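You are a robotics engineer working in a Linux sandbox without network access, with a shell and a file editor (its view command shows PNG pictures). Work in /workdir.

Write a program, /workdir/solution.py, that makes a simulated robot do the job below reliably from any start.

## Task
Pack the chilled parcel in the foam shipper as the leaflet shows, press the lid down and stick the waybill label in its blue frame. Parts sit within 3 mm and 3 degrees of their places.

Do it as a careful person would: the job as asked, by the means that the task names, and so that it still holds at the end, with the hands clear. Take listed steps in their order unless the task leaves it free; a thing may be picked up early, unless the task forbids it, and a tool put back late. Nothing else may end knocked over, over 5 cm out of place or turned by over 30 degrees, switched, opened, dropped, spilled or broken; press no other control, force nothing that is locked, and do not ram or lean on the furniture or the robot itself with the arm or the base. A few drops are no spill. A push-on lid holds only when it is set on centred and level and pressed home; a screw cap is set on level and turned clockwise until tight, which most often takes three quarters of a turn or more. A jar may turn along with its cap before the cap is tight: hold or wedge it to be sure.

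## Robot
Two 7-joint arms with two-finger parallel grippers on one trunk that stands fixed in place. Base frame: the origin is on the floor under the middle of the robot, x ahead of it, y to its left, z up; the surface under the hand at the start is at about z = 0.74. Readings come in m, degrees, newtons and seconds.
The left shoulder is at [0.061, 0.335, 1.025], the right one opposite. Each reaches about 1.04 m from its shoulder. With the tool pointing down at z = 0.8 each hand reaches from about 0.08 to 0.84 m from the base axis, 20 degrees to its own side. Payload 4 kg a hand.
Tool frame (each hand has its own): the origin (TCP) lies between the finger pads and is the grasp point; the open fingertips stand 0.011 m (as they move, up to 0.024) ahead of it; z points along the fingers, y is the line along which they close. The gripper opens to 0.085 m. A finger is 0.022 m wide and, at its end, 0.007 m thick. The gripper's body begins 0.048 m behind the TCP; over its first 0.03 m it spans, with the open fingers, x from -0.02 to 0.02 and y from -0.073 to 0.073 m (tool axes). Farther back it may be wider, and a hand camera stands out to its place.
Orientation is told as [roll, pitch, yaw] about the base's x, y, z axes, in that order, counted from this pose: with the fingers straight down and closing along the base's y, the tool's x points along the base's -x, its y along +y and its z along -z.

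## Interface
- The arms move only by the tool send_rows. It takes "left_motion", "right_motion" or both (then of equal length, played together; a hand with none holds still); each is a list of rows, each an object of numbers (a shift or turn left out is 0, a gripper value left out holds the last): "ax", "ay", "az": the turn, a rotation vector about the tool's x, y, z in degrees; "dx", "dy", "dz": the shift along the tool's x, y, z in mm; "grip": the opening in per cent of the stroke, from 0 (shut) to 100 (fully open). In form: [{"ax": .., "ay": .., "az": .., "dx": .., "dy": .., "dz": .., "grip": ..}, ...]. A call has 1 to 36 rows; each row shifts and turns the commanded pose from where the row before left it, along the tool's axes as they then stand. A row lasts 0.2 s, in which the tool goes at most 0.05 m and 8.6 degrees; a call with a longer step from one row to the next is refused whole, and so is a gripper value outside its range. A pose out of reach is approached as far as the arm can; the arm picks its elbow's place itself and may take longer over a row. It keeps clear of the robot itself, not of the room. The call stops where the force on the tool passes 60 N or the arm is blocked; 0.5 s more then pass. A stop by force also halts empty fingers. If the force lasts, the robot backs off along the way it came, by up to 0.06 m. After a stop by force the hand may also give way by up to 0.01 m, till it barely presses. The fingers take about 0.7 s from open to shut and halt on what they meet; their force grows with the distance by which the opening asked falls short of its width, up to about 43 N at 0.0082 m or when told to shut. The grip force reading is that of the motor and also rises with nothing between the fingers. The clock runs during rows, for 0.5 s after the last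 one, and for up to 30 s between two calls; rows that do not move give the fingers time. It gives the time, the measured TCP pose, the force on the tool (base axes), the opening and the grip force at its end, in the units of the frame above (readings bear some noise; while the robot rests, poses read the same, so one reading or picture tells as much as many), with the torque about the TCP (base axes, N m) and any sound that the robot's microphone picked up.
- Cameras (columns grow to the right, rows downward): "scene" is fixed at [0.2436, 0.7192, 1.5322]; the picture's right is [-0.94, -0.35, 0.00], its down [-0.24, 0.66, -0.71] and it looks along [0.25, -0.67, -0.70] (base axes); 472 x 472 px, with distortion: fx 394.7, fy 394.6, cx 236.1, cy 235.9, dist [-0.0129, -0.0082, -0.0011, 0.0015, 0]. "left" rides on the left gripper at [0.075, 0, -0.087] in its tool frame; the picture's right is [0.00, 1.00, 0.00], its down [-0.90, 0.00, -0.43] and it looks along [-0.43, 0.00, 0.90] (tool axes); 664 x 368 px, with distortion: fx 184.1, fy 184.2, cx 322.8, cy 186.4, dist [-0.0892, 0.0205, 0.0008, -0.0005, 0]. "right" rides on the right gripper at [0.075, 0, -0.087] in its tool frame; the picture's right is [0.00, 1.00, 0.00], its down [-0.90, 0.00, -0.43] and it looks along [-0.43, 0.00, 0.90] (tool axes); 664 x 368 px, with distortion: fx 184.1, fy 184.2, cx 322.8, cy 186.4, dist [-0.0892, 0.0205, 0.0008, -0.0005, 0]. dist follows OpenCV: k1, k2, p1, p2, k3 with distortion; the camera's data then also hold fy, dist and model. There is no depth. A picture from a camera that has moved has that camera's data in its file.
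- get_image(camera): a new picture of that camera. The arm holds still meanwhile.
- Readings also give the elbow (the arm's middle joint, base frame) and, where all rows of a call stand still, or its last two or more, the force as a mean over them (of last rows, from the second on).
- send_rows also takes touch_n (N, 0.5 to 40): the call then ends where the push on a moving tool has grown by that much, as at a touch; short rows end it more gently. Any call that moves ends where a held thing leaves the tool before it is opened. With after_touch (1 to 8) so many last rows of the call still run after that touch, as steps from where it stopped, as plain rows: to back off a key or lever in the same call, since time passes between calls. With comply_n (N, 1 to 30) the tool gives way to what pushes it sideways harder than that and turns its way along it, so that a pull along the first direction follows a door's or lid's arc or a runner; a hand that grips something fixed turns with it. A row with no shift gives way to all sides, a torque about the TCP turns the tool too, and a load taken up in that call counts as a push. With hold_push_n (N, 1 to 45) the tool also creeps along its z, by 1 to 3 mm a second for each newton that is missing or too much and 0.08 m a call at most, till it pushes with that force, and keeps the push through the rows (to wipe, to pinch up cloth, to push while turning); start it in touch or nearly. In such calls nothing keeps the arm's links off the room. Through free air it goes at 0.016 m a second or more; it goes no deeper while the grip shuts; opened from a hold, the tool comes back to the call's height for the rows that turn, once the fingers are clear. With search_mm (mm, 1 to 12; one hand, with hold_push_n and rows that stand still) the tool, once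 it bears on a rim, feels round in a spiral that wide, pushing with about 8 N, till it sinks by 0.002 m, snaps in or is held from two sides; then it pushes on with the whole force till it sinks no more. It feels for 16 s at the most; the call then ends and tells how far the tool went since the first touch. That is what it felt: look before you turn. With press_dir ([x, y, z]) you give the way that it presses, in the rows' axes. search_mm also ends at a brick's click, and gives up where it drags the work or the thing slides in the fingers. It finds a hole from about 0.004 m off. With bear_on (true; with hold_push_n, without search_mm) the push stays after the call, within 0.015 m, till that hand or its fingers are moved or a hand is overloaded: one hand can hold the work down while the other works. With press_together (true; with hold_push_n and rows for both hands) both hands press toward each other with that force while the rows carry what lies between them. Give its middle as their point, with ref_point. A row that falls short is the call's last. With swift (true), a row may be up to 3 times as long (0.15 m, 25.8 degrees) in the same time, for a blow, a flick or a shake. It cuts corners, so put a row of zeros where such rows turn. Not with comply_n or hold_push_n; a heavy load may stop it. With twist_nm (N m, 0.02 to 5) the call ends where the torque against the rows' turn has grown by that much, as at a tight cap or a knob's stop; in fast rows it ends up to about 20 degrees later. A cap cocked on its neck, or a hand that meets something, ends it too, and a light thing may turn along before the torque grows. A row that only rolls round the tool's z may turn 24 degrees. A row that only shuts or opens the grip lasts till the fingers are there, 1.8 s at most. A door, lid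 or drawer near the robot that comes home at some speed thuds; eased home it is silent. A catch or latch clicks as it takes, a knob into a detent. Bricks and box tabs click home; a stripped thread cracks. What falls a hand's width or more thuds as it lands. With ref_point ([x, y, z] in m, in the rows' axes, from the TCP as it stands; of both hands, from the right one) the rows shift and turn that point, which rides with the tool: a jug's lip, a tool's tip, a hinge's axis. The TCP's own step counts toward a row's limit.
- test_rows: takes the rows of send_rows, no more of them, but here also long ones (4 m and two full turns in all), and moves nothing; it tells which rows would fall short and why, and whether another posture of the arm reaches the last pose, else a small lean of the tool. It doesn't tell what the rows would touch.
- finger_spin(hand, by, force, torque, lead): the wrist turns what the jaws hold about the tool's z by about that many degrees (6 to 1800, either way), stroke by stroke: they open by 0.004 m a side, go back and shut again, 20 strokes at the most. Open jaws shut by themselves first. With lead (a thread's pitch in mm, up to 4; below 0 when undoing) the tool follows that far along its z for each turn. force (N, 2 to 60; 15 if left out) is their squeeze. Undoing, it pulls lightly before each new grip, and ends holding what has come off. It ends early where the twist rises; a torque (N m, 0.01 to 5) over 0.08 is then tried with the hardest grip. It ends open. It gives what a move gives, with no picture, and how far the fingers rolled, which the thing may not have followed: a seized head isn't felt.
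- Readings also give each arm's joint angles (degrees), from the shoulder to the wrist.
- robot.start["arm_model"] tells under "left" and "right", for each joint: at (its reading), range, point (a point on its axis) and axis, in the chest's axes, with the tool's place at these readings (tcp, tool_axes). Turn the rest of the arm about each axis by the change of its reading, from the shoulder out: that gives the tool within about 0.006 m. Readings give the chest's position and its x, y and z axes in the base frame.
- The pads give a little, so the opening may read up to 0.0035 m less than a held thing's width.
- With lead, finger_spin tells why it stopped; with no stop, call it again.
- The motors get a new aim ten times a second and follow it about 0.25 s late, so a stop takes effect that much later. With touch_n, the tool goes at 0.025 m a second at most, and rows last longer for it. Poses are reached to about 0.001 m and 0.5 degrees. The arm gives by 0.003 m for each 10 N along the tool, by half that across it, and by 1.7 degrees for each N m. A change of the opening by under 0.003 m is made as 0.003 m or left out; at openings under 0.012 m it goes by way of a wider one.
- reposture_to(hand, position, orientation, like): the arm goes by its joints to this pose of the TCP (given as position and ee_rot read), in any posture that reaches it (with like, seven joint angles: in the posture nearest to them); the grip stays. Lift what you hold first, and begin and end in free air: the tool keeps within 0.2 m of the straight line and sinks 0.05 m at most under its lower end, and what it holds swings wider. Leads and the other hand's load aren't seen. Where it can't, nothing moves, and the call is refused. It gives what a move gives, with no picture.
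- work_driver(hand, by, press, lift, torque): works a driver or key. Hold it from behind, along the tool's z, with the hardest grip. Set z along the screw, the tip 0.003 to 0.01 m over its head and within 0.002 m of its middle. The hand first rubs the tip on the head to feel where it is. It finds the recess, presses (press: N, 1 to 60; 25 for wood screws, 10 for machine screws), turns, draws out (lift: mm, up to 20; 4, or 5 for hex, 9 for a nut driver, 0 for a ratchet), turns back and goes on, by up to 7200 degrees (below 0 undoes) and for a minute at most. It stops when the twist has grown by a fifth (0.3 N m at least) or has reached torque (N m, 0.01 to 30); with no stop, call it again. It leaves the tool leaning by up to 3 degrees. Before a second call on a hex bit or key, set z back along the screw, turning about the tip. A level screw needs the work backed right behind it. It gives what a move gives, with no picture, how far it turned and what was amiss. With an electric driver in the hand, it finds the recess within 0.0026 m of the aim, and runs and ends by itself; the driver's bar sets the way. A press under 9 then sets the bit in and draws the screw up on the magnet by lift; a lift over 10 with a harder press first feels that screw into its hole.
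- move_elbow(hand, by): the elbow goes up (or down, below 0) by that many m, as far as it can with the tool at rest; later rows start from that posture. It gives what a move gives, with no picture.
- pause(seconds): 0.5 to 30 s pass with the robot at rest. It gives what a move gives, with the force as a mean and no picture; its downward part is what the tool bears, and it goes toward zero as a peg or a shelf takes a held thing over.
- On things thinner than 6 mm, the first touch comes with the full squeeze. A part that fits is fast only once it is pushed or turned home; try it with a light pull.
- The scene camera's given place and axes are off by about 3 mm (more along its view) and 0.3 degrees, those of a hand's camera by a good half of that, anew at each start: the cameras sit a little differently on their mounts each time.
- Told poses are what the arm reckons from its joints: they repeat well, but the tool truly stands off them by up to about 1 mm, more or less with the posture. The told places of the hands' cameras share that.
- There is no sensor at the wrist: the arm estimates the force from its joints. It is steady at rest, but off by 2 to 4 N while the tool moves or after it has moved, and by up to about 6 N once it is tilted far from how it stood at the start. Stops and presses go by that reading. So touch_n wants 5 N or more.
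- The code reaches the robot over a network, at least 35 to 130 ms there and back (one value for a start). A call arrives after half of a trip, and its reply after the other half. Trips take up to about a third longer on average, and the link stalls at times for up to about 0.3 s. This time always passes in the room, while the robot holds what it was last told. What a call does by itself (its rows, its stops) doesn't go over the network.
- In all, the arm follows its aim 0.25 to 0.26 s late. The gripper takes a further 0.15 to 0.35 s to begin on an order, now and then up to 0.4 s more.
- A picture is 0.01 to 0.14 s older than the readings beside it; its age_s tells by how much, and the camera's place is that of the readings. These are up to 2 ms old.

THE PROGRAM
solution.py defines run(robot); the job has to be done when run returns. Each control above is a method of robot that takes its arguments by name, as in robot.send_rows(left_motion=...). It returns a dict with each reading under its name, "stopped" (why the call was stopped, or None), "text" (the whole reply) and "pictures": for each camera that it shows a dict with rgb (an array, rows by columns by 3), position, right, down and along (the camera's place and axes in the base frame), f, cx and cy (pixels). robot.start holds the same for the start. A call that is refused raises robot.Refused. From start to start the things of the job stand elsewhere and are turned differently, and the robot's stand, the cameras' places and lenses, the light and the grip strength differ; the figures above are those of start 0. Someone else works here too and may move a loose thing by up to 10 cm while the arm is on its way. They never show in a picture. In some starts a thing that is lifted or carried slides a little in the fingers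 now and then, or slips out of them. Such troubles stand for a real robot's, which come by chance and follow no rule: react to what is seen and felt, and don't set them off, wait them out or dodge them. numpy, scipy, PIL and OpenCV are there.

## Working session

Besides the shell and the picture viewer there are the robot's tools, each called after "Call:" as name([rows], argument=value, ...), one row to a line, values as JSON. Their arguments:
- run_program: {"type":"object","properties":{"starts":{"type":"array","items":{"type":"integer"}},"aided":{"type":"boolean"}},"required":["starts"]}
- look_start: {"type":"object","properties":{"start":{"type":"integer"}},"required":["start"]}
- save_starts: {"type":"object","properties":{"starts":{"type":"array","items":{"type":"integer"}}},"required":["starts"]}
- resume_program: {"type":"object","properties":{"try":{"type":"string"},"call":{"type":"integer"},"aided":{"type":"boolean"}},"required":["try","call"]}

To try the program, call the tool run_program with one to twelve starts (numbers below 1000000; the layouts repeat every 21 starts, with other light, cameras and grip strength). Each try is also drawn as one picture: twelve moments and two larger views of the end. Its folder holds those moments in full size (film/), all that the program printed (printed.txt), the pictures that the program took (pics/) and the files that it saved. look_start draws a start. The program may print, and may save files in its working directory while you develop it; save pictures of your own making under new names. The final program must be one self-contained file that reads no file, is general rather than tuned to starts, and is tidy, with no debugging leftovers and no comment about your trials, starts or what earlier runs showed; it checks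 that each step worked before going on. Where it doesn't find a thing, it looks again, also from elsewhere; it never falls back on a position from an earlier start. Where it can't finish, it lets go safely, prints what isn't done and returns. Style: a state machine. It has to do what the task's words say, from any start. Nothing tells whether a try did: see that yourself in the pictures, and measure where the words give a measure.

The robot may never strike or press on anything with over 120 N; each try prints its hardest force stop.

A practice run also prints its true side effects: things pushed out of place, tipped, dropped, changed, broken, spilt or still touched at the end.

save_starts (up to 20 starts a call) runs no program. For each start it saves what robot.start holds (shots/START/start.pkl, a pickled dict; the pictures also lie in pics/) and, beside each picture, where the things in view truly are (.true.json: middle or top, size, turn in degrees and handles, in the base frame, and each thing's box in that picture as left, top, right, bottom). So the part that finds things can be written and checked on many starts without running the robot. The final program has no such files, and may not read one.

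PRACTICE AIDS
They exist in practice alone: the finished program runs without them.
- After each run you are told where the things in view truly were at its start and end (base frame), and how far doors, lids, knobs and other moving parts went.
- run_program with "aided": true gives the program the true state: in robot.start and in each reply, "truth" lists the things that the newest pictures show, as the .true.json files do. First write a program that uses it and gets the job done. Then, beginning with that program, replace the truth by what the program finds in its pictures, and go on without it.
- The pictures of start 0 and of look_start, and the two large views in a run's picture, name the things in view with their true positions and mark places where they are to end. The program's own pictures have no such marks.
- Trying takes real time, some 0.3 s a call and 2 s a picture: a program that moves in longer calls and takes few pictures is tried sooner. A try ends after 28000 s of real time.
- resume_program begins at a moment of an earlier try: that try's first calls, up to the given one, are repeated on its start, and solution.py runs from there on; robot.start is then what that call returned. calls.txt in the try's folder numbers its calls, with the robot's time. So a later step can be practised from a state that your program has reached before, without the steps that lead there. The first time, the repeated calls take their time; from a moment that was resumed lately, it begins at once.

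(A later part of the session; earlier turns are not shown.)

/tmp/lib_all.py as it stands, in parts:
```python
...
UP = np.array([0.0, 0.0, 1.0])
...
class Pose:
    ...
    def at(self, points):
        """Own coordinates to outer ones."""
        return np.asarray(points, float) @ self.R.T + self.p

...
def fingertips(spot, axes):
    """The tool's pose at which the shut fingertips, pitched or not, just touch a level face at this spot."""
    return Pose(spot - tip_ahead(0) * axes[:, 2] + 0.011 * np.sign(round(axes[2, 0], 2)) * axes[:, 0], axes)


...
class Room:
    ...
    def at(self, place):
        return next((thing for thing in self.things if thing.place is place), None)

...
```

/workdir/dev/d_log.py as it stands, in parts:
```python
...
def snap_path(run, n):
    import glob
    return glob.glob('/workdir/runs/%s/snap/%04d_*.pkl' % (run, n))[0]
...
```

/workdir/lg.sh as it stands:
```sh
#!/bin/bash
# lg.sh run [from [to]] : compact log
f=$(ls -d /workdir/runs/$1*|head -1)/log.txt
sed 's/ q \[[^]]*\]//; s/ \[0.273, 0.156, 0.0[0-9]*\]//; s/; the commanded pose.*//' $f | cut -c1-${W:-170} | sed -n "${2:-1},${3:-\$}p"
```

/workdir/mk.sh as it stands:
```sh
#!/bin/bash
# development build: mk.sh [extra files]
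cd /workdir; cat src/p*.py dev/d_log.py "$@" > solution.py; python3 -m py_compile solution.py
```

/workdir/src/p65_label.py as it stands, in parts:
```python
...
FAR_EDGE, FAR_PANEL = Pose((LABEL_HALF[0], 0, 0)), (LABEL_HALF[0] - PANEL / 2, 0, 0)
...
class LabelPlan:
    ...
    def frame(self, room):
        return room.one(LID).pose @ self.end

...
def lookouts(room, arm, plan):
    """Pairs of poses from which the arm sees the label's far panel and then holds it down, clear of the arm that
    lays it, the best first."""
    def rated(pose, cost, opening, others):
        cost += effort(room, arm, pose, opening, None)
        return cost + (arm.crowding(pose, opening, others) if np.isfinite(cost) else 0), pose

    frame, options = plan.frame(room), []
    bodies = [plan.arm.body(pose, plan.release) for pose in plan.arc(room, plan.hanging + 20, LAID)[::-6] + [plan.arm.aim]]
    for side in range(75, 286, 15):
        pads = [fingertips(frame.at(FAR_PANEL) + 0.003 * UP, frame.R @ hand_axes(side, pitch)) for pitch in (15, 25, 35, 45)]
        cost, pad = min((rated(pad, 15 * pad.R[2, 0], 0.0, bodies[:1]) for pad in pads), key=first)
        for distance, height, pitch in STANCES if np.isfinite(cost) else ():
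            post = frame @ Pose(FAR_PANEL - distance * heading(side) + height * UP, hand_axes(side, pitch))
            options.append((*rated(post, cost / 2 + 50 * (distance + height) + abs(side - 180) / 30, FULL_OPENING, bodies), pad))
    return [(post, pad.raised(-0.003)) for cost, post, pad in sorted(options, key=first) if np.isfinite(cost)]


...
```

```bash
cd /workdir && for r in 045_start42 045_start52; do echo "#### $r"; W=190 ./lg.sh $r 40 125; done
```

```text
#### 045_start42
     fit[calibrate] share 1.00 n166 shift [-0.0, 0.0, 0.0] turn 0.0
== take_stock #41 t51.6 
== choose #41 t51.6 
== approach #41 t51.6 long divider right pitch 12 lean 6 depth 30 cost 9
  #43 t60.0 send_ l n14 [0.4194, 0.4499, 1.0186] F [0.4, 0.4, -0.2] w 0.0852 0.1 
  #45 t63.9 send_ r n16 [0.7576, -0.0712, 0.8351] F [1.3, -0.5, 0.2] w 0.0204 0.0 
  #46 t64.8 send_ r n2 [0.7578, -0.0722, 0.8324] F [-0.1, 0.7, 1.8] w 0.0204 0.0 
  #47 pic right | true-believed base [0.9, 0.4, 0.0] yaw 0.3 tilt 0 | shipper [0.4, 0.8] -0.3
     fit[locate] share 0.95 n84 shift [0.5, -0.3, 0.0] turn 0.0
== take #47 t64.8 
  #48 t65.9 send_ r n2 [0.7583, -0.0721, 0.8194] F [0.8, -1.1, 0.4] w 0.0204 0.0 
  #49 t68.2 send_ r n9 [0.7578, -0.0722, 0.7836] F [1.9, 0.6, 0.5] w 0.0204 0.0 
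  #50 t69.2 send_ r n2 [0.7585, -0.0724, 0.7854] F [1.8, 0.0, 1.4] w 0.0204 0.0 
  #51 t70.5 send_ r n1 [0.7587, -0.0724, 0.7856] F [2.0, -0.3, 1.5] w 0.0031 26.6 
  #52 t71.9 send_ r n4 [0.7561, -0.0724, 0.8052] F [0.9, -0.3, 0.1] w 0.0031 26.0 
== carry #52 t71.9 
  #54 t74.3 send_ r n9 [0.5696, -0.096, 0.8936] F [0.4, -0.6, 0.1] w 0.0029 25.9 
  #55 pic right | true-believed tool [-4.1, 0.2, 18.9] yaw -0.5 tilt 1 | shipper [0.4, 0.8] -0.3
     fit[sight_shipper] share 1.00 n161 shift [-0.1, 0.1, 0.0] turn 0.1
== insert #55 t74.3 
  #56 t77.2 send_ r n11 [0.5694, -0.096, 0.847] F [0.9, 0.7, 0.6] w 0.0029 26.4 
  #57 t78.1 send_ r n2 [0.5709, -0.0956, 0.8475] F [0.3, -0.8, 1.3] w 0.0029 26.2 
  #58 t81.2 send_ r n23 [0.571, -0.0956, 0.8137] F [1.4, -0.6, 1.0] w 0.0029 25.9 stopped in row 13 (right hand): the force on the tool changed by as much as was asked
!! setback the long divider doesn't go in
== recover #58 t81.2 
  #59 t83.4 send_ r n8 [0.5712, -0.096, 0.8951] F [0.7, 0.4, -0.8] w 0.0029 25.7 
  #60 t84.3 send_ l n2 [0.4196, 0.4502, 1.0187] F [1.4, 0.7, 0.3] w 0.0852 0.2 
== retry #60 t84.3 
== show_divider #60 t84.3 
  #62 t88.0 send_ r n15 [0.6192, 0.0005, 0.9296] F [0.5, -0.7, -0.3] w 0.0029 25.7 
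  #64 t93.0 send_ l n22 [0.664, 0.1642, 0.9293] F [-0.7, 2.6, 0.3] w 0.0852 0.0 
  #65 pic left | true-believed tool [-5.0, -0.2, 23.0] yaw 0.2 tilt 0 | shipper [0.4, 0.7] 0.8
     fit[note_slide] share 0.62 n141 shift [-5.6, 0.2, 22.0] turn 0.0
     fit[note_slide] share 0.62 n141 shift [-5.6, 0.2, 22.0] turn 0.0
     fit[note_slide] share 0.71 n140 shift [-5.3, 0.3, 22.5] turn 0.9
     fit[note_slide] share 0.71 n140 shift [-5.3, 0.3, 22.6] turn 0.9
== carry #65 t93.0 
  #67 t95.1 send_ l n22 [0.5933, 0.2467, 0.9562] F [1.1, 1.1, -0.1] w 0.0852 0.1 stopped in row 7 (right hand): the held thing left the tool
!! setback the left arm was stopped on its way
== recover #67 t95.1 
  #68 t96.0 send_ r n2 [0.6192, 0.0004, 0.93] F [-0.2, -0.2, -1.6] w 0.0 23.3 
  #69 t97.0 send_ l n2 [0.5936, 0.2468, 0.9561] F [0.9, 1.0, 0.1] w 0.0852 0.0 
== retry #69 t97.0 
== seek #69 t97.0 
  #71 t100.8 send_ l n16 [0.4198, 0.4496, 1.0197] F [1.5, -0.8, 1.0] w 0.0852 0.0 
  #73 t102.2 send_ r n4 [0.5058, 0.0299, 1.0] F [1.2, -0.4, 0.3] w 0.0852 0.0 
     truth long divider [0.628, 0.025, 0.804] yaw 162.0 tilt 90 [0.803, 0.806] [0.179, 0.003, 0.044]
  #74 pic right | true-believed base [6.9, 25.1, 37.0] yaw -2.8 tilt 90 | shipper [0.4, 0.7] 0.8
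  #76 t105.5 send_ r n13 [0.5922, -0.1166, 0.9997] F [0.9, 1.7, 0.8] w 0.0852 0.0 
     truth long divider [0.628, 0.025, 0.804] yaw 162.0 tilt 90 [0.803, 0.806] [0.179, 0.003, 0.044]
  #77 pic right | true-believed base [6.9, 25.1, 37.0] yaw -2.8 tilt 90 | shipper [0.4, 0.7] 0.8
     fit[locate] share 0.25 n188 shift [9.1, 2.2, 0.0] turn 3.2
== choose #77 t105.5 
== survey #77 t105.5 
  #79 t108.8 send_ r n13 [0.4198, -0.4499, 1.02] F [0.7, 0.0, -1.4] w 0.0852 0.1 
  #81 t112.0 send_ l n13 [0.4702, 0.49, 1.0294] F [0.4, -0.1, -0.1] w 0.0852 0.0 
  #82 pic left | label-lid [168.1, -488.0, 38.0] yaw -13.0 tilt 0 z [0.815, 0.816] lid tilt 0 | lid true-believed [-0.1, 1.1, 0.0]
  #84 t114.2 send_ l n7 [0.4699, 0.2493, 1.0295] F [0.6, 0.3, 0.6] w 0.0852 0.2 
  #85 pic left | label-lid [168.1, -488.0, 38.0] yaw -13.0 tilt 0 z [0.815, 0.816] lid tilt 0 | lid true-believed [-0.1, 1.1, 0.0]
  #87 t117.5 send_ l n13 [0.4901, 0.1093, 1.0295] F [1.5, 1.2, -0.4] w 0.0852 0.1 
  #88 pic left | label-lid [168.1, -488.0, 38.0] yaw -13.0 tilt 0 z [0.815, 0.816] lid tilt 0 | lid true-believed [-0.1, 1.1, 0.0]
  #90 t120.0 send_ l n9 [0.42, 0.4506, 1.0198] F [1.5, -0.5, -0.7] w 0.0852 0.0 
  #92 t123.2 send_ r n13 [0.4693, -0.4897, 1.0288] F [-0.3, 0.5, -1.3] w 0.0852 0.1 
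  #93 pic right | label-lid [168.1, -488.0, 38.0] yaw -13.0 tilt 0 z [0.815, 0.816] lid tilt 0 | lid true-believed [-0.1, 1.1, 0.0]
  #95 t125.3 send_ r n7 [0.47, -0.2496, 1.0296] F [1.2, -1.3, -0.1] w 0.0852 0.0 
  #96 pic right | label-lid [168.1, -488.0, 38.0] yaw -13.0 tilt 0 z [0.815, 0.816] lid tilt 0 | lid true-believed [-0.1, 1.1, 0.0]
  #98 t128.5 send_ r n13 [0.4912, -0.11, 1.0295] F [0.0, 0.2, -2.2] w 0.0852 0.2 
  #99 pic right | label-lid [168.1, -488.0, 38.0] yaw -13.0 tilt 0 z [0.815, 0.816] lid tilt 0 | lid true-believed [-0.1, 1.1, 0.0]
== take_stock #99 t128.5 
== choose #99 t128.5 
== survey #99 t128.5 
  #101 t133.4 send_ r n9 [0.4198, -0.4499, 1.0198] F [0.7, 1.5, -0.5] w 0.0852 0.0 
  #103 t136.6 send_ l n13 [0.5996, 0.3497, 1.0296] F [1.6, -0.5, -1.2] w 0.0852 0.0 
  #104 pic left | label-lid [168.4, -487.9, 38.0] yaw -13.0 tilt 0 z [0.815, 0.816] lid tilt 0 | lid true-believed [-0.1, 1.1, 0.0]
  #106 t138.6 send_ l n7 [0.5997, 0.1091, 1.0298] F [0.3, 0.2, -0.1] w 0.0852 0.0 
  #107 pic left | label-lid [168.4, -487.9, 38.0] yaw -13.0 tilt 0 z [0.815, 0.816] lid tilt 0 | lid true-believed [-0.1, 1.1, 0.0]
  #109 t141.9 send_ l n13 [0.6112, -0.0249, 1.0299] F [1.0, 0.1, 0.2] w 0.0852 0.1 
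  #110 pic left | label-lid [168.4, -487.9, 38.0] yaw -13.0 tilt 0 z [0.815, 0.816] lid tilt 0 | lid true-believed [-0.1, 1.1, 0.0]
  #112 t145.4 send_ l n13 [0.4193, 0.4495, 1.0196] F [1.1, -0.7, -0.5] w 0.0852 0.0 
  #114 t148.7 send_ r n13 [0.6002, -0.3499, 1.0292] F [-0.1, 1.0, -0.9] w 0.0852 0.0 
  #115 pic right | label-lid [168.4, -487.9, 38.0] yaw -13.0 tilt 0 z [0.815, 0.816] lid tilt 0 | lid true-believed [-0.1, 1.1, 0.0]
  #117 t150.8 send_ r n7 [0.6012, -0.1098, 1.0293] F [1.6, -2.0, -0.7] w 0.0852 0.0 
  #118 pic right | label-lid [168.4, -487.9, 38.0] yaw -13.0 tilt 0 z [0.815, 0.816] lid tilt 0 | lid true-believed [-0.1, 1.1, 0.0]
  #120 t154.0 send_ r n13 [0.6127, 0.0244, 1.0288] F [1.0, -0.6, -1.5] w 0.0852 0.1 
  #121 pic right | label-lid [168.4, -487.9, 38.0] yaw -13.0 tilt 0 z [0.815, 0.816] lid tilt 0 | lid true-believed [-0.1, 1.1, 0.0]
== take_stock #121 t154.0 
#### 045_start52
== take_stock #40 t48.5 
== choose #40 t48.5 
== approach #40 t48.5 long divider right pitch 12 lean 3 depth 30 cost 9
  #42 t56.9 send_ l n14 [0.4201, 0.4499, 1.0195] F [-2.3, -1.4, -0.1] w 0.0853 0.0 
  #44 t61.1 send_ r n16 [0.7583, -0.0709, 0.8327] F [-0.1, -0.6, 0.4] w 0.0197 0.1 
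  #45 pic right | true-believed base [2.2, -1.1, 0.0] yaw -0.1 tilt 0 | shipper [1.8, -0.7] -0.3
     fit[locate] share 0.89 n84 shift [1.5, -0.8, 0.0] turn 0.0
== take #45 t61.1 
  #46 t62.3 send_ r n2 [0.76, -0.0721, 0.8205] F [0.6, -0.3, 0.1] w 0.0197 0.1 
  #47 t64.7 send_ r n9 [0.7596, -0.0716, 0.7851] F [0.0, -1.1, 0.4] w 0.0197 0.0 
  #48 t65.9 send_ r n1 [0.7604, -0.0716, 0.785] F [1.4, -1.6, 0.4] w 0.0027 21.3 
  #49 t67.4 send_ r n4 [0.7582, -0.0713, 0.8041] F [-0.9, -1.4, 0.4] w 0.0027 21.4 
== carry #49 t67.4 
  #51 t69.0 send_ r n16 [0.7518, -0.0723, 0.894] F [-0.1, -1.5, 0.0] w 0.0 20.8 stopped in row 5 (right hand): the held thing left the tool
!! setback the right arm was stopped on its way
== recover #51 t69.0 
  #52 t70.0 send_ r n2 [0.7518, -0.072, 0.8955] F [0.0, -1.3, -0.6] w 0.0 21.2 
  #53 t71.0 send_ l n2 [0.4202, 0.4496, 1.0194] F [-2.4, -1.3, -0.1] w 0.0853 0.2 
== retry #53 t71.0 
== seek #53 t71.0 
  #55 t73.5 send_ r n5 [0.7129, -0.1784, 1.0003] F [0.5, -2.0, 0.8] w 0.0853 0.0 
     truth long divider [0.745, -0.069, 0.762] yaw -90.0 tilt 73 [0.754, 0.77] [0.179, 0.003, 0.044]
  #56 pic right | true-believed base [-17.2, 0.7, -5.0] yaw -0.1 tilt 73 | shipper [1.8, -0.7] -0.3
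  #58 t77.7 send_ r n13 [0.654, -0.0198, 0.9997] F [-1.7, -0.3, -0.4] w 0.0853 0.2 
     truth long divider [0.745, -0.069, 0.762] yaw -90.0 tilt 73 [0.754, 0.77] [0.179, 0.003, 0.044]
  #59 pic right | true-believed base [-17.2, 0.7, -5.0] yaw -0.1 tilt 73 | shipper [1.8, -0.7] -0.3
     fit[locate] share 0.26 n188 shift [-1.6, 0.0, 0.0] turn 1.2
== choose #59 t77.7 
== survey #59 t77.7 
  #61 t81.1 send_ r n12 [0.4196, -0.4501, 1.021] F [-0.1, -0.1, 0.4] w 0.0853 0.0 
  #63 t84.5 send_ l n13 [0.4707, 0.4895, 1.0289] F [-2.4, -0.7, -1.4] w 0.0853 0.1 
  #64 pic left | label-lid [85.2, -472.1, 38.0] yaw -6.0 tilt 0 z [0.815, 0.816] lid tilt 0 | lid true-believed [1.0, 0.2, 0.0]
  #66 t86.7 send_ l n7 [0.4706, 0.2495, 1.0298] F [-2.5, 1.4, -2.2] w 0.0853 0.1 
  #67 pic left | label-lid [85.2, -472.1, 38.0] yaw -6.0 tilt 0 z [0.815, 0.816] lid tilt 0 | lid true-believed [1.0, 0.2, 0.0]
  #69 t90.2 send_ l n13 [0.4907, 0.1097, 1.03] F [-1.5, 0.9, -3.2] w 0.0853 0.1 
  #70 pic left | label-lid [85.2, -472.1, 38.0] yaw -6.0 tilt 0 z [0.815, 0.816] lid tilt 0 | lid true-believed [1.0, 0.2, 0.0]
  #72 t93.0 send_ l n9 [0.4206, 0.4501, 1.0188] F [-1.1, -1.1, -2.2] w 0.0853 0.0 
  #74 t96.4 send_ r n13 [0.4696, -0.4904, 1.0297] F [-0.5, 0.6, -0.9] w 0.0853 0.0 
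  #75 pic right | label-lid [85.2, -472.1, 38.0] yaw -6.0 tilt 0 z [0.815, 0.816] lid tilt 0 | lid true-believed [1.0, 0.2, 0.0]
  #77 t98.6 send_ r n7 [0.4698, -0.2493, 1.03] F [-0.7, -1.5, -0.1] w 0.0853 0.1 
  #78 pic right | label-lid [85.2, -472.1, 38.0] yaw -6.0 tilt 0 z [0.815, 0.816] lid tilt 0 | lid true-believed [1.0, 0.2, 0.0]
  #80 t102.2 send_ r n13 [0.4908, -0.1106, 1.0299] F [-0.4, -1.6, 0.3] w 0.0853 0.0 
  #81 pic right | label-lid [85.2, -472.1, 38.0] yaw -6.0 tilt 0 z [0.815, 0.816] lid tilt 0 | lid true-believed [1.0, 0.2, 0.0]
== take_stock #81 t102.2 
== choose #81 t102.2 
== approach #81 t102.2 long divider right pitch 12 lean 3 depth 30 cost 7
  #83 t108.9 send_ r n17 [0.7528, -0.0716, 0.8332] F [-0.6, -0.9, 0.7] w 0.02 0.2 
  #84 pic right | true-believed base [-8.7, -0.4, -5.0] yaw -2.2 tilt 73 | shipper [1.8, -0.7] -0.3
     fit[locate] share 0.26 n80 shift [7.5, -1.2, 0.0] turn 1.7
!! setback the long divider isn't where it was
== recover #84 t108.9 
  #85 t110.7 send_ r n5 [0.7525, -0.0714, 0.8703] F [-0.3, -0.4, -0.5] w 0.02 0.0 
  #86 t111.7 send_ l n2 [0.4205, 0.4497, 1.019] F [-1.5, -0.4, -2.7] w 0.0853 0.1 
== seek #86 t111.7 
  #88 t113.8 send_ r n6 [0.7046, -0.1786, 0.9998] F [-0.4, -1.0, 0.1] w 0.0853 0.1 
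     truth long divider [0.745, -0.069, 0.762] yaw -90.0 tilt 73 [0.754, 0.77] [0.179, 0.003, 0.044]
  #89 pic right | true-believed base [-8.7, -0.4, -5.0] yaw -2.2 tilt 73 | shipper [1.8, -0.7] -0.3
  #91 t117.3 send_ r n13 [0.6449, -0.0191, 0.9995] F [-1.9, -1.2, -0.6] w 0.0853 0.1 
     truth long divider [0.745, -0.069, 0.762] yaw -90.0 tilt 73 [0.754, 0.77] [0.179, 0.003, 0.044]
  #92 pic right | true-believed base [-8.7, -0.4, -5.0] yaw -2.2 tilt 73 | shipper [1.8, -0.7] -0.3
     fit[locate] share 0.24 n188 shift [4.2, 2.1, 0.0] turn 2.2
== choose #92 t117.3 
== survey #92 t117.3 
  #94 t120.7 send_ r n12 [0.4197, -0.45, 1.0199] F [-0.9, -0.3, -0.8] w 0.0853 0.1 
  #96 t124.0 send_ l n13 [0.6005, 0.3493, 1.0285] F [-2.0, 0.6, -2.6] w 0.0853 0.1 
  #97 pic left | label-lid [84.6, -472.2, 38.0] yaw -6.0 tilt 0 z [0.815, 0.816] lid tilt 0 | lid true-believed [1.6, -0.0, 0.0]
  #99 t126.5 send_ l n7 [0.6008, 0.11, 1.0301] F [-1.0, 1.2, -0.5] w 0.0853 0.0 
  #100 pic left | label-lid [84.6, -472.2, 38.0] yaw -6.0 tilt 0 z [0.815, 0.816] lid tilt 0 | lid true-believed [1.6, -0.0, 0.0]
  #102 t129.9 send_ l n13 [0.6117, -0.0242, 1.0304] F [-1.1, -0.3, 0.0] w 0.0853 0.1 
  #103 pic left | label-lid [84.6, -472.2, 38.0] yaw -6.0 tilt 0 z [0.815, 0.816] lid tilt 0 | lid true-believed [1.6, -0.0, 0.0]
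  #105 t133.8 send_ l n13 [0.4202, 0.4495, 1.0191] F [-0.4, 0.9, -3.5] w 0.0853 0.0 
  #107 t137.2 send_ r n13 [0.5994, -0.3502, 1.0296] F [-1.9, -0.2, -0.8] w 0.0853 0.2 
  #108 pic right | label-lid [84.6, -472.2, 38.0] yaw -6.0 tilt 0 z [0.815, 0.816] lid tilt 0 | lid true-believed [1.6, -0.0, 0.0]
  #110 t139.4 send_ r n7 [0.6005, -0.1101, 1.0291] F [-1.0, -0.7, -1.1] w 0.0853 0.0 
  #111 pic right | label-lid [84.6, -472.2, 38.0] yaw -6.0 tilt 0 z [0.815, 0.816] lid tilt 0 | lid true-believed [1.6, -0.0, 0.0]
  #113 t142.9 send_ r n13 [0.6114, 0.024, 1.0284] F [-0.1, -1.2, -0.3] w 0.0853 0.0 
  #114 pic right | label-lid [84.6, -472.2, 38.0] yaw -6.0 tilt 0 z [0.815, 0.816] lid tilt 0 | lid true-believed [1.6, -0.0, 0.0]
== take_stock #114 t142.9 
== choose #114 t142.9 
== survey #114 t142.9 
  #116 t149.2 send_ r n13 [0.4196, -0.4494, 1.0196] F [-1.3, -1.0, -0.8] w 0.0853 0.1 
  #118 t152.6 send_ l n13 [0.5608, 0.4194, 1.0286] F [-2.6, -0.3, -2.4] w 0.0853 0.1 
  #119 pic left | label-lid [84.9, -472.2, 38.0] yaw -6.0 tilt 0 z [0.815, 0.816] lid tilt 0 | lid true-believed [1.5, 0.1, 0.0]
  #121 t154.8 send_ l n7 [0.5606, 0.1796, 1.0295] F [-0.9, -0.4, -4.9] w 0.0853 0.1 
  #122 pic left | label-lid [84.9, -472.2, 38.0] yaw -6.0 tilt 0 z [0.815, 0.816] lid tilt 0 | lid true-believed [1.5, 0.1, 0.0]
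  #124 t158.3 send_ l n13 [0.5813, 0.04, 1.0299] F [-0.1, 0.8, -3.1] w 0.0853 0.1 
```

```bash
cd /workdir/dev && cat crop.py; grep -n "pic" ../runs/043_start22/log.txt | sed -n 28,40p | cut -c1-150; T="long divider" python3 crop.py fall1 3 3 170 130 045_start52:56,59,84 045_start42:74,77,88 && echo ok
```

```text
# crop.py out cols scale w h run:n,n : crops round the label/lid centre
from off import *
ims=[]; sc=float(sys.argv[3]); W,H=int(sys.argv[4]),int(sys.argv[5]); name=os.environ.get('T','waybill label')
for a in sys.argv[6:]:
    run,ns=a.split(':'); P=load_pics(run)
    for n in map(int,ns.split(',')):
        l=P[n]; v=mkview(l); ts=[t for t in l[4] if t['name']==name]; t=max(ts,key=lambda t:t['tilt']); u=v.project(np.array(t['centre']))
        im=cv2.getRectSubPix(np.clip(v.rgb,0,255).astype(np.uint8)[...,::-1].copy(),(W,H),tuple(map(float,u))); im=cv2.resize(im,None,fx=sc,fy=sc,interpolation=cv2.INTER_CUBIC)
        cv2.putText(im,'%s #%d'%(run,n),(3,12),0,0.45,(0,255,255)); ims.append(im); print(run,n,{k:v for k,v in t.items() if k not in('name','box')})
c=int(sys.argv[2])
while len(ims)%c: ims.append(np.zeros_like(ims[0]))
cv2.imwrite('/workdir/v/'+sys.argv[1]+'.png',np.vstack([np.hstack(ims[i:i+c]) for i in range(0,len(ims),c)]))
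173:  #127 pic right | true-believed base [52.1, 10.4, 21.0] yaw 0.0 tilt 49 | shipper [0.6, -0.1] -0.3
177:  #130 pic right | true-believed base [52.1, 10.4, 21.0] yaw 0.0 tilt 49 | shipper [0.6, -0.1] -0.3
182:  #133 pic right | true-believed base [-0.3, 0.5, 0.0] yaw 0.0 tilt 0 | shipper [0.6, -0.1] -0.3
190:  #140 pic right | true-believed tool [-0.3, -0.0, 6.3] yaw 0.0 tilt 0 | shipper [0.6, -0.1] -0.3
207:  #147 pic right | true-believed tool [0.1, -0.5, -0.8] yaw 0.0 tilt 0 | shipper [0.2, -0.3] -0.3
224:  #155 pic right | true-believed tool [-0.5, 0.3, -1.4] yaw 0.0 tilt 1 | shipper [0.1, -0.3] -0.2
241:  #163 pic right | true-believed box [-0.3, 0.2, -0.0] yaw 0.0 tilt 0 | shipper [0.3, -0.0] -0.2
249:  #169 pic left | label-lid [38.8, -658.1, 38.0] yaw -29.0 tilt 0 z [0.815, 0.816] lid tilt 0 | lid true-believed [0.4, 0.0, 0.0]
251:  #172 pic left | label-lid [38.8, -658.1, 38.0] yaw -29.0 tilt 0 z [0.815, 0.816] lid tilt 0 | lid true-believed [0.4, 0.0, 0.0]
253:  #175 pic left | label-lid [38.8, -658.1, 38.0] yaw -29.0 tilt 0 z [0.815, 0.816] lid tilt 0 | lid true-believed [0.4, 0.0, 0.0]
256:  #180 pic right | label-lid [38.8, -658.1, 38.0] yaw -29.0 tilt 0 z [0.815, 0.816] lid tilt 0 | lid true-believed [0.4, 0.0, 0.0]
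258:  #183 pic right | label-lid [38.8, -658.1, 38.0] yaw -29.0 tilt 0 z [0.815, 0.816] lid tilt 0 | lid true-believed [0.4, 0.0, 0.0]
260:  #186 pic right | label-lid [38.8, -658.1, 38.0] yaw -29.0 tilt 0 z [0.815, 0.816] lid tilt 0 | lid true-believed [0.4, 0.0, 0.0]
045_start52 56 {'centre': [0.745, -0.069, 0.762], 'size': [0.179, 0.003, 0.044], 'yaw': -90.0, 'tilt': 73, 'foot_top_z': [0.754, 0.77]}
045_start52 59 {'centre': [0.745, -0.069, 0.762], 'size': [0.179, 0.003, 0.044], 'yaw': -90.0, 'tilt': 73, 'foot_top_z': [0.754, 0.77]}
045_start52 84 {'centre': [0.745, -0.069, 0.762], 'size': [0.179, 0.003, 0.044], 'yaw': -90.0, 'tilt': 73, 'foot_top_z': [0.754, 0.77]}
045_start42 74 {'centre': [0.628, 0.025, 0.804], 'size': [0.179, 0.003, 0.044], 'yaw': 162.0, 'tilt': 90, 'foot_top_z': [0.803, 0.806]}
045_start42 77 {'centre': [0.628, 0.025, 0.804], 'size': [0.179, 0.003, 0.044], 'yaw': 162.0, 'tilt': 90, 'foot_top_z': [0.803, 0.806]}
045_start42 88 {'centre': [0.628, 0.025, 0.804], 'size': [0.179, 0.003, 0.044], 'yaw': 162.0, 'tilt': 90, 'foot_top_z': [0.803, 0.806]}
ok
```

View /workdir/v/fall1.png

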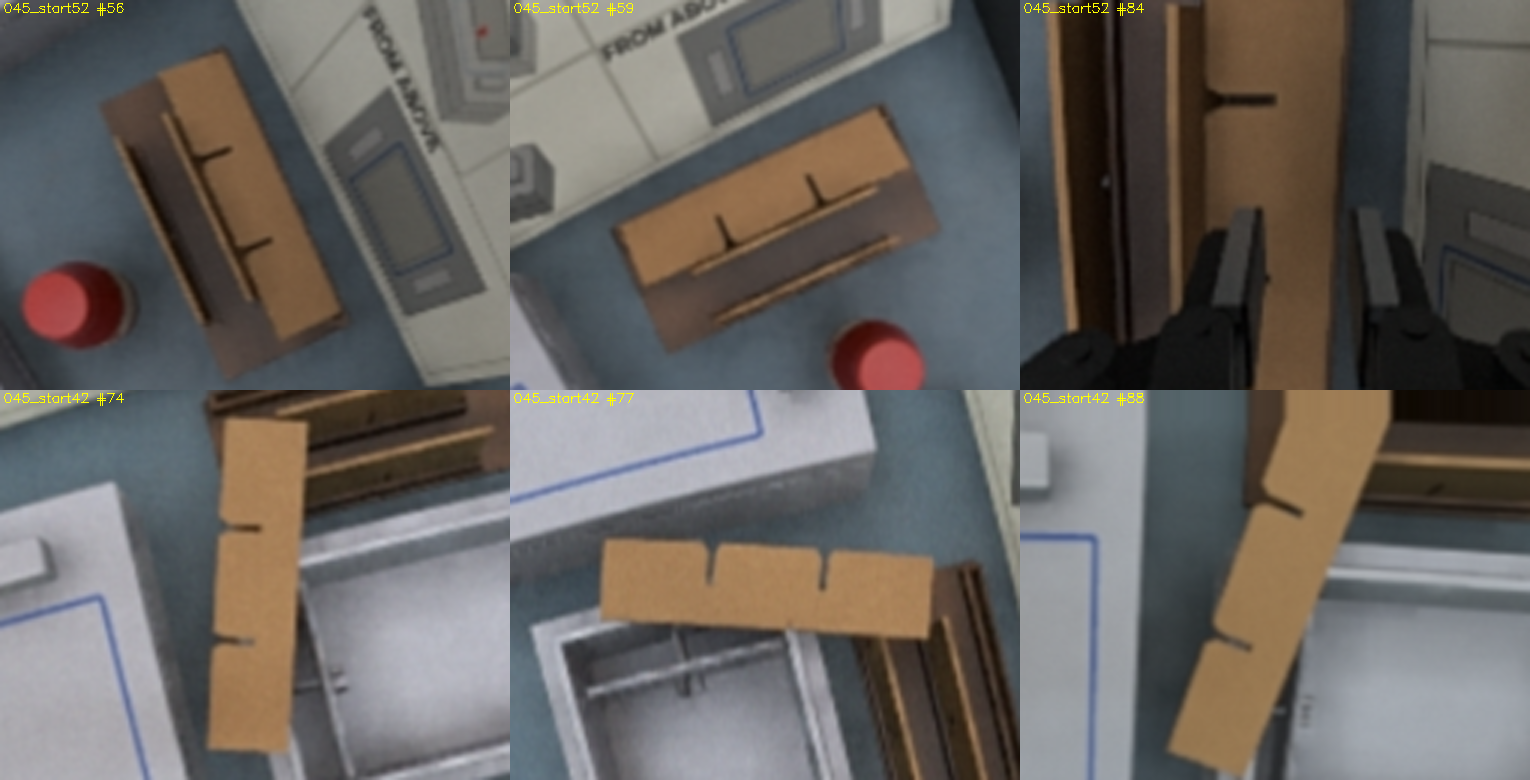

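```bash
cd /workdir/dev && T="ice brick" python3 crop.py fall2 3 3 170 130 045_start46:223,226,352 && T="honey bottle" python3 crop.py fall3 3 3 170 130 043_start22:127,130,133 && python3 -c "
import cv2,numpy as np
cv2.imwrite('/workdir/v/fall2.png',np.vstack([cv2.imread('/workdir/v/fall2.png'),cv2.imread('/workdir/v/fall3.png')]))"; grep -n "truth ice brick.*tilt 90" ../runs/045_start44/log.txt | head -3; grep -n -A12 "#187" ../runs/045_start44/log.txt | cut -c1-150 | head -40
```

```text
045_start46 223 {'centre': [0.424, 0.267, 0.749], 'size': [0.019, 0.055, 0.068], 'yaw': 24.0, 'tilt': 90, 'foot_top_z': [0.74, 0.759]}
045_start46 226 {'centre': [0.424, 0.267, 0.749], 'size': [0.019, 0.055, 0.068], 'yaw': 24.0, 'tilt': 90, 'foot_top_z': [0.74, 0.759]}
045_start46 352 {'centre': [0.424, 0.267, 0.749], 'size': [0.019, 0.055, 0.068], 'yaw': 24.0, 'tilt': 90, 'foot_top_z': [0.74, 0.759]}
043_start22 127 {'centre': [0.492, -0.039, 0.815], 'size': [0.052, 0.052, 0.078], 'yaw': 36.0, 'tilt': 49, 'foot_top_z': [0.762, 0.869]}
043_start22 130 {'centre': [0.492, -0.039, 0.815], 'size': [0.052, 0.052, 0.078], 'yaw': 36.0, 'tilt': 49, 'foot_top_z': [0.762, 0.869]}
043_start22 133 {'centre': [0.492, -0.039, 0.815], 'size': [0.052, 0.052, 0.078], 'yaw': 36.0, 'tilt': 49, 'foot_top_z': [0.762, 0.869]}
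350:     truth ice brick [0.393, 0.13, 0.749] yaw 151.0 tilt 90 [0.74, 0.759] [0.019, 0.055, 0.068]
356:     truth ice brick [0.393, 0.13, 0.749] yaw 151.0 tilt 90 [0.74, 0.759] [0.019, 0.055, 0.068]
502:     truth ice brick [0.393, 0.13, 0.749] yaw 151.0 tilt 90 [0.74, 0.759] [0.019, 0.055, 0.068]
283:  #187 t279.0 send_ r n14 [0.5926, -0.2763, 0.9376] F [1.0, -0.5, 1.0] w 0.0 32.3 q [-2, 36, -13, 77, 8, 68, -13] stopped in row 5 (right hand): t
284-!! setback the right arm was stopped on its way
285:== recover #187 t279.0 
286-  #188 t280.0 send_ r n2 [0.5927, -0.2764, 0.9376] F [0.9, -0.7, 1.1] w 0.0 32.4 q [-2, 36, -13, 77, 8, 68, -13] 
287-  #189 t281.0 send_ l n2 [0.4202, 0.4498, 1.0198] F [-0.3, 0.0, 0.2] w 0.0851 0.0 q [-14, 12, 6, 98, -1, 70, 20] 
288-== retry #189 t281.0 
289-== seek #189 t281.0 
290-  #191 t283.7 send_ r n9 [0.4995, -0.2007, 1.0005] F [1.4, 1.7, 0.0] w 0.0847 0.1 q [28, 17, -1, 98, 22, 58, -79] 
291-     truth chilli sauce bottle [0.594, -0.034, 0.794] yaw -163.0 tilt 0 [0.755, 0.833] [0.052, 0.052, 0.078]
292-     truth chilli sauce bottle [0.587, 0.088, 0.794] yaw -108.0 tilt 0 [0.755, 0.833] [0.052, 0.052, 0.078]
293-     truth chilli sauce bottle [0.616, -0.319, 0.779] yaw 42.0 tilt 0 [0.74, 0.818] [0.052, 0.052, 0.078]
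294-     truth chilli sauce bottle [0.534, -0.035, 0.794] yaw 25.0 tilt 0 [0.755, 0.833] [0.052, 0.052, 0.078]
295-  #192 pic right | true-believed base [23.2, -42.6, 0.0] yaw 0.0 tilt 0 | shipper [-1.2, -0.5] -0.2
296-  #194 t287.4 send_ r n13 [0.5167, -0.369, 0.9999] F [0.8, 1.6, 0.8] w 0.0847 0.0 q [-52, 25, -50, 97, 2, 55, 57] 
297-     truth chilli sauce bottle [0.594, -0.034, 0.794] yaw -163.0 tilt 0 [0.755, 0.833] [0.052, 0.052, 0.078]
```

View /workdir/v/fall2.png

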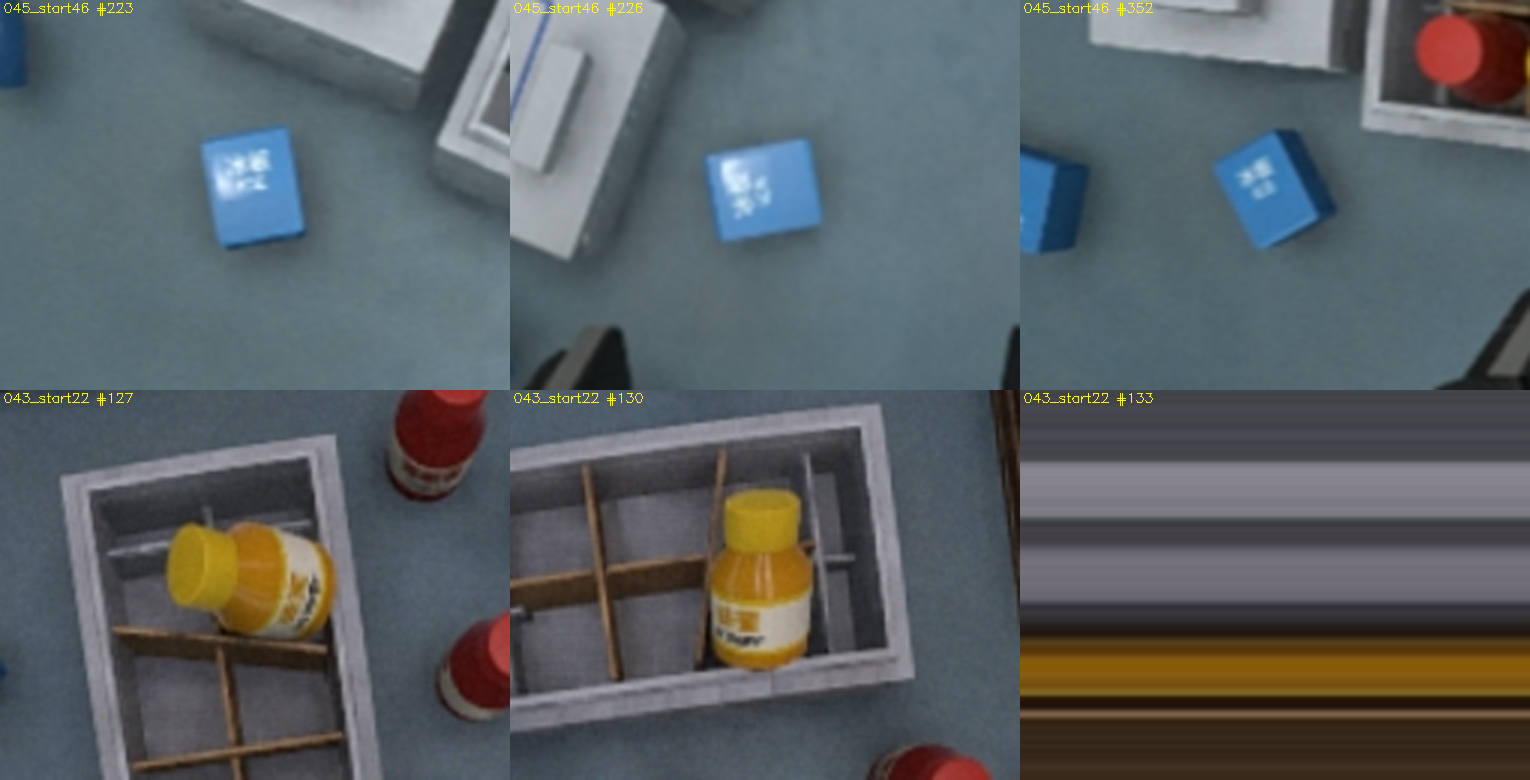

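```bash
cd /workdir && python3 - <<'E'
import re
p='src/p65_label.py'; s=open(p).read()
s=s.replace("pads = [fingertips(frame.at(FAR_PANEL) + 0.003 * UP,","pads = [fingertips(frame.at(FAR_EDGE.p - (0.007, 0, -0.003)),")
open(p,'w').write(s)
E
cat > dev/x23.py <<'E'
RESUME = (snap_path('045_start53', 316), 'post_watcher')
STOP_AT = lambda job, name: name == 'press_label'
E
./mk.sh dev/x23.py
```

```text
(no output)
```

Call:
resume_program(try="045_start53", call=316, aided=true)

```text
start 53: the program ran to its end; ended at 504 s after 22 calls; force stops 0; side effects: none; picture: runs/048_start53/film.png
truly, at the start (base frame, m): foam shipper middle [0.581, -0.056, 0.771], turned -87.0 degrees; long divider middle [0.763, -0.07, 0.767], turned -90.0 degrees; short divider middle [0.725, -0.07, 0.767], turned -90.0 degrees; short divider middle [0.687, -0.07, 0.767], turned -90.0 degrees; chilli sauce bottle middle [0.449, -0.336, 0.779], turned 9.0 degrees; honey bottle middle [0.386, -0.065, 0.779], turned 14.0 degrees; chilli sauce bottle middle [0.618, -0.266, 0.779], turned -134.0 degrees; chilli sauce bottle middle [0.558, -0.406, 0.779], turned 14.0 degrees; honey bottle middle [0.471, -0.467, 0.779], turned 118.0 degrees; chilli sauce bottle middle [0.371, -0.156, 0.779], turned 121.0 degrees; ice brick middle [0.428, 0.215, 0.774], turned 25.0 degrees; ice brick middle [0.703, 0.355, 0.774], turned 165.0 degrees; ice brick middle [0.454, 0.335, 0.774], turned 35.0 degrees; ice brick middle [0.589, 0.305, 0.774], turned -77.0 degrees; foam lid middle [0.636, 0.184, 0.777], turned -1.0 degrees; waybill label middle [0.768, -0.368, 0.815], turned -66.0 degrees
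truly, at the end (base frame, m): foam shipper middle [0.584, -0.055, 0.771], turned -87.0 degrees; foam lid middle [0.584, -0.055, 0.831], turned -87.0 degrees; waybill label middle [0.584, -0.057, 0.85], turned 3.0 degrees; leaflet middle [0.889, -0.02, 0.873], turned -90.0 degrees; label feeder middle [0.785, -0.36, 0.777], turned -66.0 degrees
```

```bash
cd /workdir && W=200 ./lg.sh 048_start53 12 40; cat > dev/x23.py <<'E'
RESUME = (snap_path('045_start43', 331), 'post_watcher')
STOP_AT = lambda job, name: name == 'press_label'
E
./mk.sh dev/x23.py
```

```text
  #324 t484.1 send_ r n7 [0.5853, -0.1069, 0.912] F [-1.3, 1.0, 0.2] w 0.0003 23.8 
  #325 pic left | label-lid [8.0, 0.6, 48.0] yaw 0.0 tilt 27 z [0.85, 0.908] lid tilt 0 | lid true-believed [-0.2, 0.4, -0.0]
     fit[sight_frame] share 1.00 n129 shift [0.0, -0.1, 0.0] turn 0.0
     match [0.3, 1.0, 0.0, 13.7] 0.96
  #326 t485.5 send_ r n2 [0.5868, -0.1077, 0.9121] F [-1.8, 0.1, 0.5] w 0.0003 23.4 
  #327 pic left | label-lid [7.0, -0.4, 48.0] yaw 0.0 tilt 27 z [0.85, 0.909] lid tilt 0 | lid true-believed [-0.2, 0.4, -0.0]
     fit[sight_frame] share 1.00 n129 shift [0.1, -0.1, 0.0] turn 0.0
     match [-0.5, -0.3, -0.0, 13.6] 0.95
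  #328 t488.7 send_ r n11 [0.5872, -0.1131, 0.8878] F [-1.6, -2.5, 1.4] w 0.0003 23.3 
  #329 pic left | label-lid [5.0, -0.3, 36.0] yaw 0.0 tilt 5 z [0.85, 0.884] lid tilt 0 | lid true-believed [0.8, 0.4, -0.0]
     fit[sight_frame] share 1.00 n129 shift [0.1, 0.2, 0.0] turn 0.1
     match [-0.7, -0.3, 0.0, 2.0] 0.98
  #330 t490.9 send_ l n4 [0.5809, 0.0032, 0.9059] F [1.2, -0.3, 2.4] w 0.0 23.2 
  #331 t492.7 send_ l n6 [0.5811, 0.0034, 0.8782] F [0.7, 1.1, 0.2] w 0.0 23.6 
  #332 t495.3 send_ l n10 [0.5818, 0.0033, 0.8721] F [-0.2, 1.8, 7.9] w 0.0 20.9 
  #333 t496.5 send_ r n1 [0.5875, -0.1137, 0.8882] F [-1.3, -0.9, -0.7] w 0.0119 0.0 
  #334 t499.0 send_ r n10 [0.5883, -0.1415, 0.9153] F [-1.7, 1.0, -1.7] w 0.0119 0.0 
  #335 t500.4 send_ r n4 [0.5885, -0.142, 0.9757] F [1.0, -1.9, 1.2] w 0.0119 0.1 
  #336 t502.0 send_ l n5 [0.581, 0.0034, 0.8981] F [-0.5, 0.1, 0.9] w 0.0 23.5 
  #337 t504.2 send_ l n4 [0.5763, 0.0871, 0.908] F [-0.5, -1.3, 0.9] w 0.0853 0.0 
  #338 pic left | label-lid [-2.0, 0.1, 19.0] yaw 0.0 tilt 0 z [0.85, 0.85] lid tilt 0 | lid true-believed [0.8, 0.4, -0.0]
     fit[sight_frame] share 1.00 n129 shift [-0.2, -0.3, 0.0] turn 0.2
     match [-1.0, -0.6, 0.2, 1.6] 0.96
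== choose #338 t504.2 
== press_label #338 t504.2 
== end t504.2
```

Call:
resume_program(try="045_start43", call=331, aided=true)

```text
start 43: the program ran to its end; ended at 541 s after 25 calls; force stops 0; side effects: none; picture: runs/049_start43/film.png
truly, at the start (base frame, m): foam shipper middle [0.441, -0.019, 0.771], turned 179.0 degrees; long divider middle [0.763, 0.03, 0.767], turned -90.0 degrees; short divider middle [0.725, 0.03, 0.767], turned -90.0 degrees; short divider middle [0.687, 0.03, 0.767], turned -90.0 degrees; chilli sauce bottle middle [0.439, -0.174, 0.779], turned -140.0 degrees; honey bottle middle [0.658, -0.117, 0.779], turned -2.0 degrees; chilli sauce bottle middle [0.584, -0.163, 0.779], turned -13.0 degrees; chilli sauce bottle middle [0.767, -0.371, 0.779], turned -164.0 degrees; honey bottle middle [0.44, -0.34, 0.779], turned -113.0 degrees; chilli sauce bottle middle [0.528, -0.249, 0.779], turned -150.0 degrees; ice brick middle [0.665, 0.395, 0.774], turned -122.0 degrees; ice brick middle [0.877, 0.392, 0.774], turned -53.0 degrees; ice brick middle [0.593, 0.279, 0.774], turned -31.0 degrees; ice brick middle [0.49, 0.157, 0.774], turned -156.0 degrees; foam lid middle [0.399, 0.346, 0.777], turned 25.0 degrees; waybill label middle [0.716, -0.232, 0.815], turned -94.0 degrees
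truly, at the end (base frame, m): foam shipper middle [0.441, -0.021, 0.771], turned 179.0 degrees; foam lid middle [0.441, -0.022, 0.831], turned -1.0 degrees; waybill label middle [0.44, -0.02, 0.85], turned -91.0 degrees; leaflet middle [0.897, 0.081, 0.873], turned -90.0 degrees; label feeder middle [0.734, -0.234, 0.777], turned -94.0 degrees
```

```bash
cd /workdir && W=200 ./lg.sh 049_start43 | tail -24; cat > dev/x23.py <<'E'
RESUME = (snap_path('045_start51', 315), 'post_watcher')
STOP_AT = lambda job, name: name == 'press_label'
E
./mk.sh dev/x23.py
```

```text
     match [-0.4, 0.1, 0.2, 9.9] 0.97
  #343 t523.2 send_ r n11 [0.3859, -0.0172, 0.8933] F [1.0, 0.7, -1.2] w 0.0003 32.3 
  #344 pic left | label-lid [7.0, 2.1, 38.0] yaw 0.0 tilt 6 z [0.85, 0.888] lid tilt 0 | lid true-believed [0.5, -0.8, -0.0]
     fit[sight_frame] share 1.00 n129 shift [1.0, -0.9, 0.0] turn 0.1
     match [-0.9, 1.5, 0.2, 0.9] 0.97
  #345 t524.6 send_ r n2 [0.3869, -0.0182, 0.893] F [-1.7, 1.3, -1.0] w 0.0003 32.4 
  #346 pic left | label-lid [7.0, 2.1, 38.0] yaw 0.0 tilt 6 z [0.85, 0.888] lid tilt 0 | lid true-believed [1.5, -1.8, -0.0]
     fit[sight_frame] share 1.00 n129 shift [1.8, -1.8, 0.0] turn 0.1
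     match [-0.8, 1.6, 0.2, 1.2] 0.97
  #347 t526.0 send_ r n2 [0.387, -0.0186, 0.8934] F [-2.3, 3.5, -0.7] w 0.0003 31.8 
  #348 t527.8 send_ l n6 [0.495, -0.0232, 0.9063] F [-0.2, -0.5, 0.1] w 0.0 32.3 
  #349 t529.6 send_ l n6 [0.4955, -0.0231, 0.8782] F [0.0, -0.3, 0.3] w 0.0 32.2 
  #350 t532.2 send_ l n10 [0.496, -0.0236, 0.8682] F [0.5, -0.8, 6.4] w 0.0 29.8 
  #351 t533.7 send_ r n1 [0.3876, -0.02, 0.8928] F [-2.4, 0.1, -0.7] w 0.0119 0.1 
  #352 t536.1 send_ r n9 [0.3617, -0.0186, 0.9242] F [-0.2, -1.4, -2.6] w 0.0119 0.0 
  #353 t537.5 send_ r n4 [0.3623, -0.0194, 0.984] F [0.0, -1.1, -1.0] w 0.0119 0.0 
  #354 t539.1 send_ l n5 [0.4955, -0.023, 0.8992] F [0.8, -0.5, 0.5] w 0.0 32.2 
  #355 t540.9 send_ l n6 [0.5546, 0.1012, 0.9101] F [0.0, 0.0, -0.8] w 0.0853 0.1 
  #356 pic left | label-lid [-1.0, 2.0, 19.0] yaw 0.0 tilt 0 z [0.849, 0.851] lid tilt 0 | lid true-believed [1.5, -2.8, -0.0]
     fit[sight_frame] share 1.00 n129 shift [1.4, -2.7, 0.0] turn 0.0
     match [-1.5, 1.1, -0.2, -3.0] 0.9
== choose #356 t540.9 
== press_label #356 t540.9 
== end t540.9
```

Call:
resume_program(try="045_start51", call=315, aided=true)

```text
start 51: the program ran to its end; ended at 503 s after 22 calls; force stops 0; side effects: none; picture: runs/050_start51/film.png
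truly, at the start (base frame, m): foam shipper middle [0.397, -0.002, 0.771], turned 4.0 degrees; long divider middle [0.763, -0.02, 0.767], turned -90.0 degrees; short divider middle [0.725, -0.02, 0.767], turned -90.0 degrees; short divider middle [0.687, -0.02, 0.767], turned -90.0 degrees; chilli sauce bottle middle [0.34, -0.158, 0.779], turned 86.0 degrees; honey bottle middle [0.607, -0.15, 0.779], turned -146.0 degrees; chilli sauce bottle middle [0.609, -0.4, 0.779], turned -125.0 degrees; chilli sauce bottle middle [0.46, -0.381, 0.779], turned -177.0 degrees; honey bottle middle [0.512, -0.234, 0.779], turned 153.0 degrees; chilli sauce bottle middle [0.459, -0.143, 0.779], turned -68.0 degrees; ice brick middle [0.385, 0.226, 0.774], turned 61.0 degrees; ice brick middle [0.713, 0.382, 0.774], turned -1.0 degrees; ice brick middle [0.646, 0.362, 0.774], turned -121.0 degrees; ice brick middle [0.848, 0.337, 0.774], turned -26.0 degrees; foam lid middle [0.603, 0.227, 0.777], turned -8.0 degrees; waybill label middle [0.731, -0.292, 0.815], turned -89.0 degrees
truly, at the end (base frame, m): foam shipper middle [0.398, -0.002, 0.771], turned 4.0 degrees; foam lid middle [0.399, -0.002, 0.831], turned 4.0 degrees; waybill label middle [0.4, -0.002, 0.85], turned 94.0 degrees; leaflet middle [0.882, 0.019, 0.873], turned -89.0 degrees
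```

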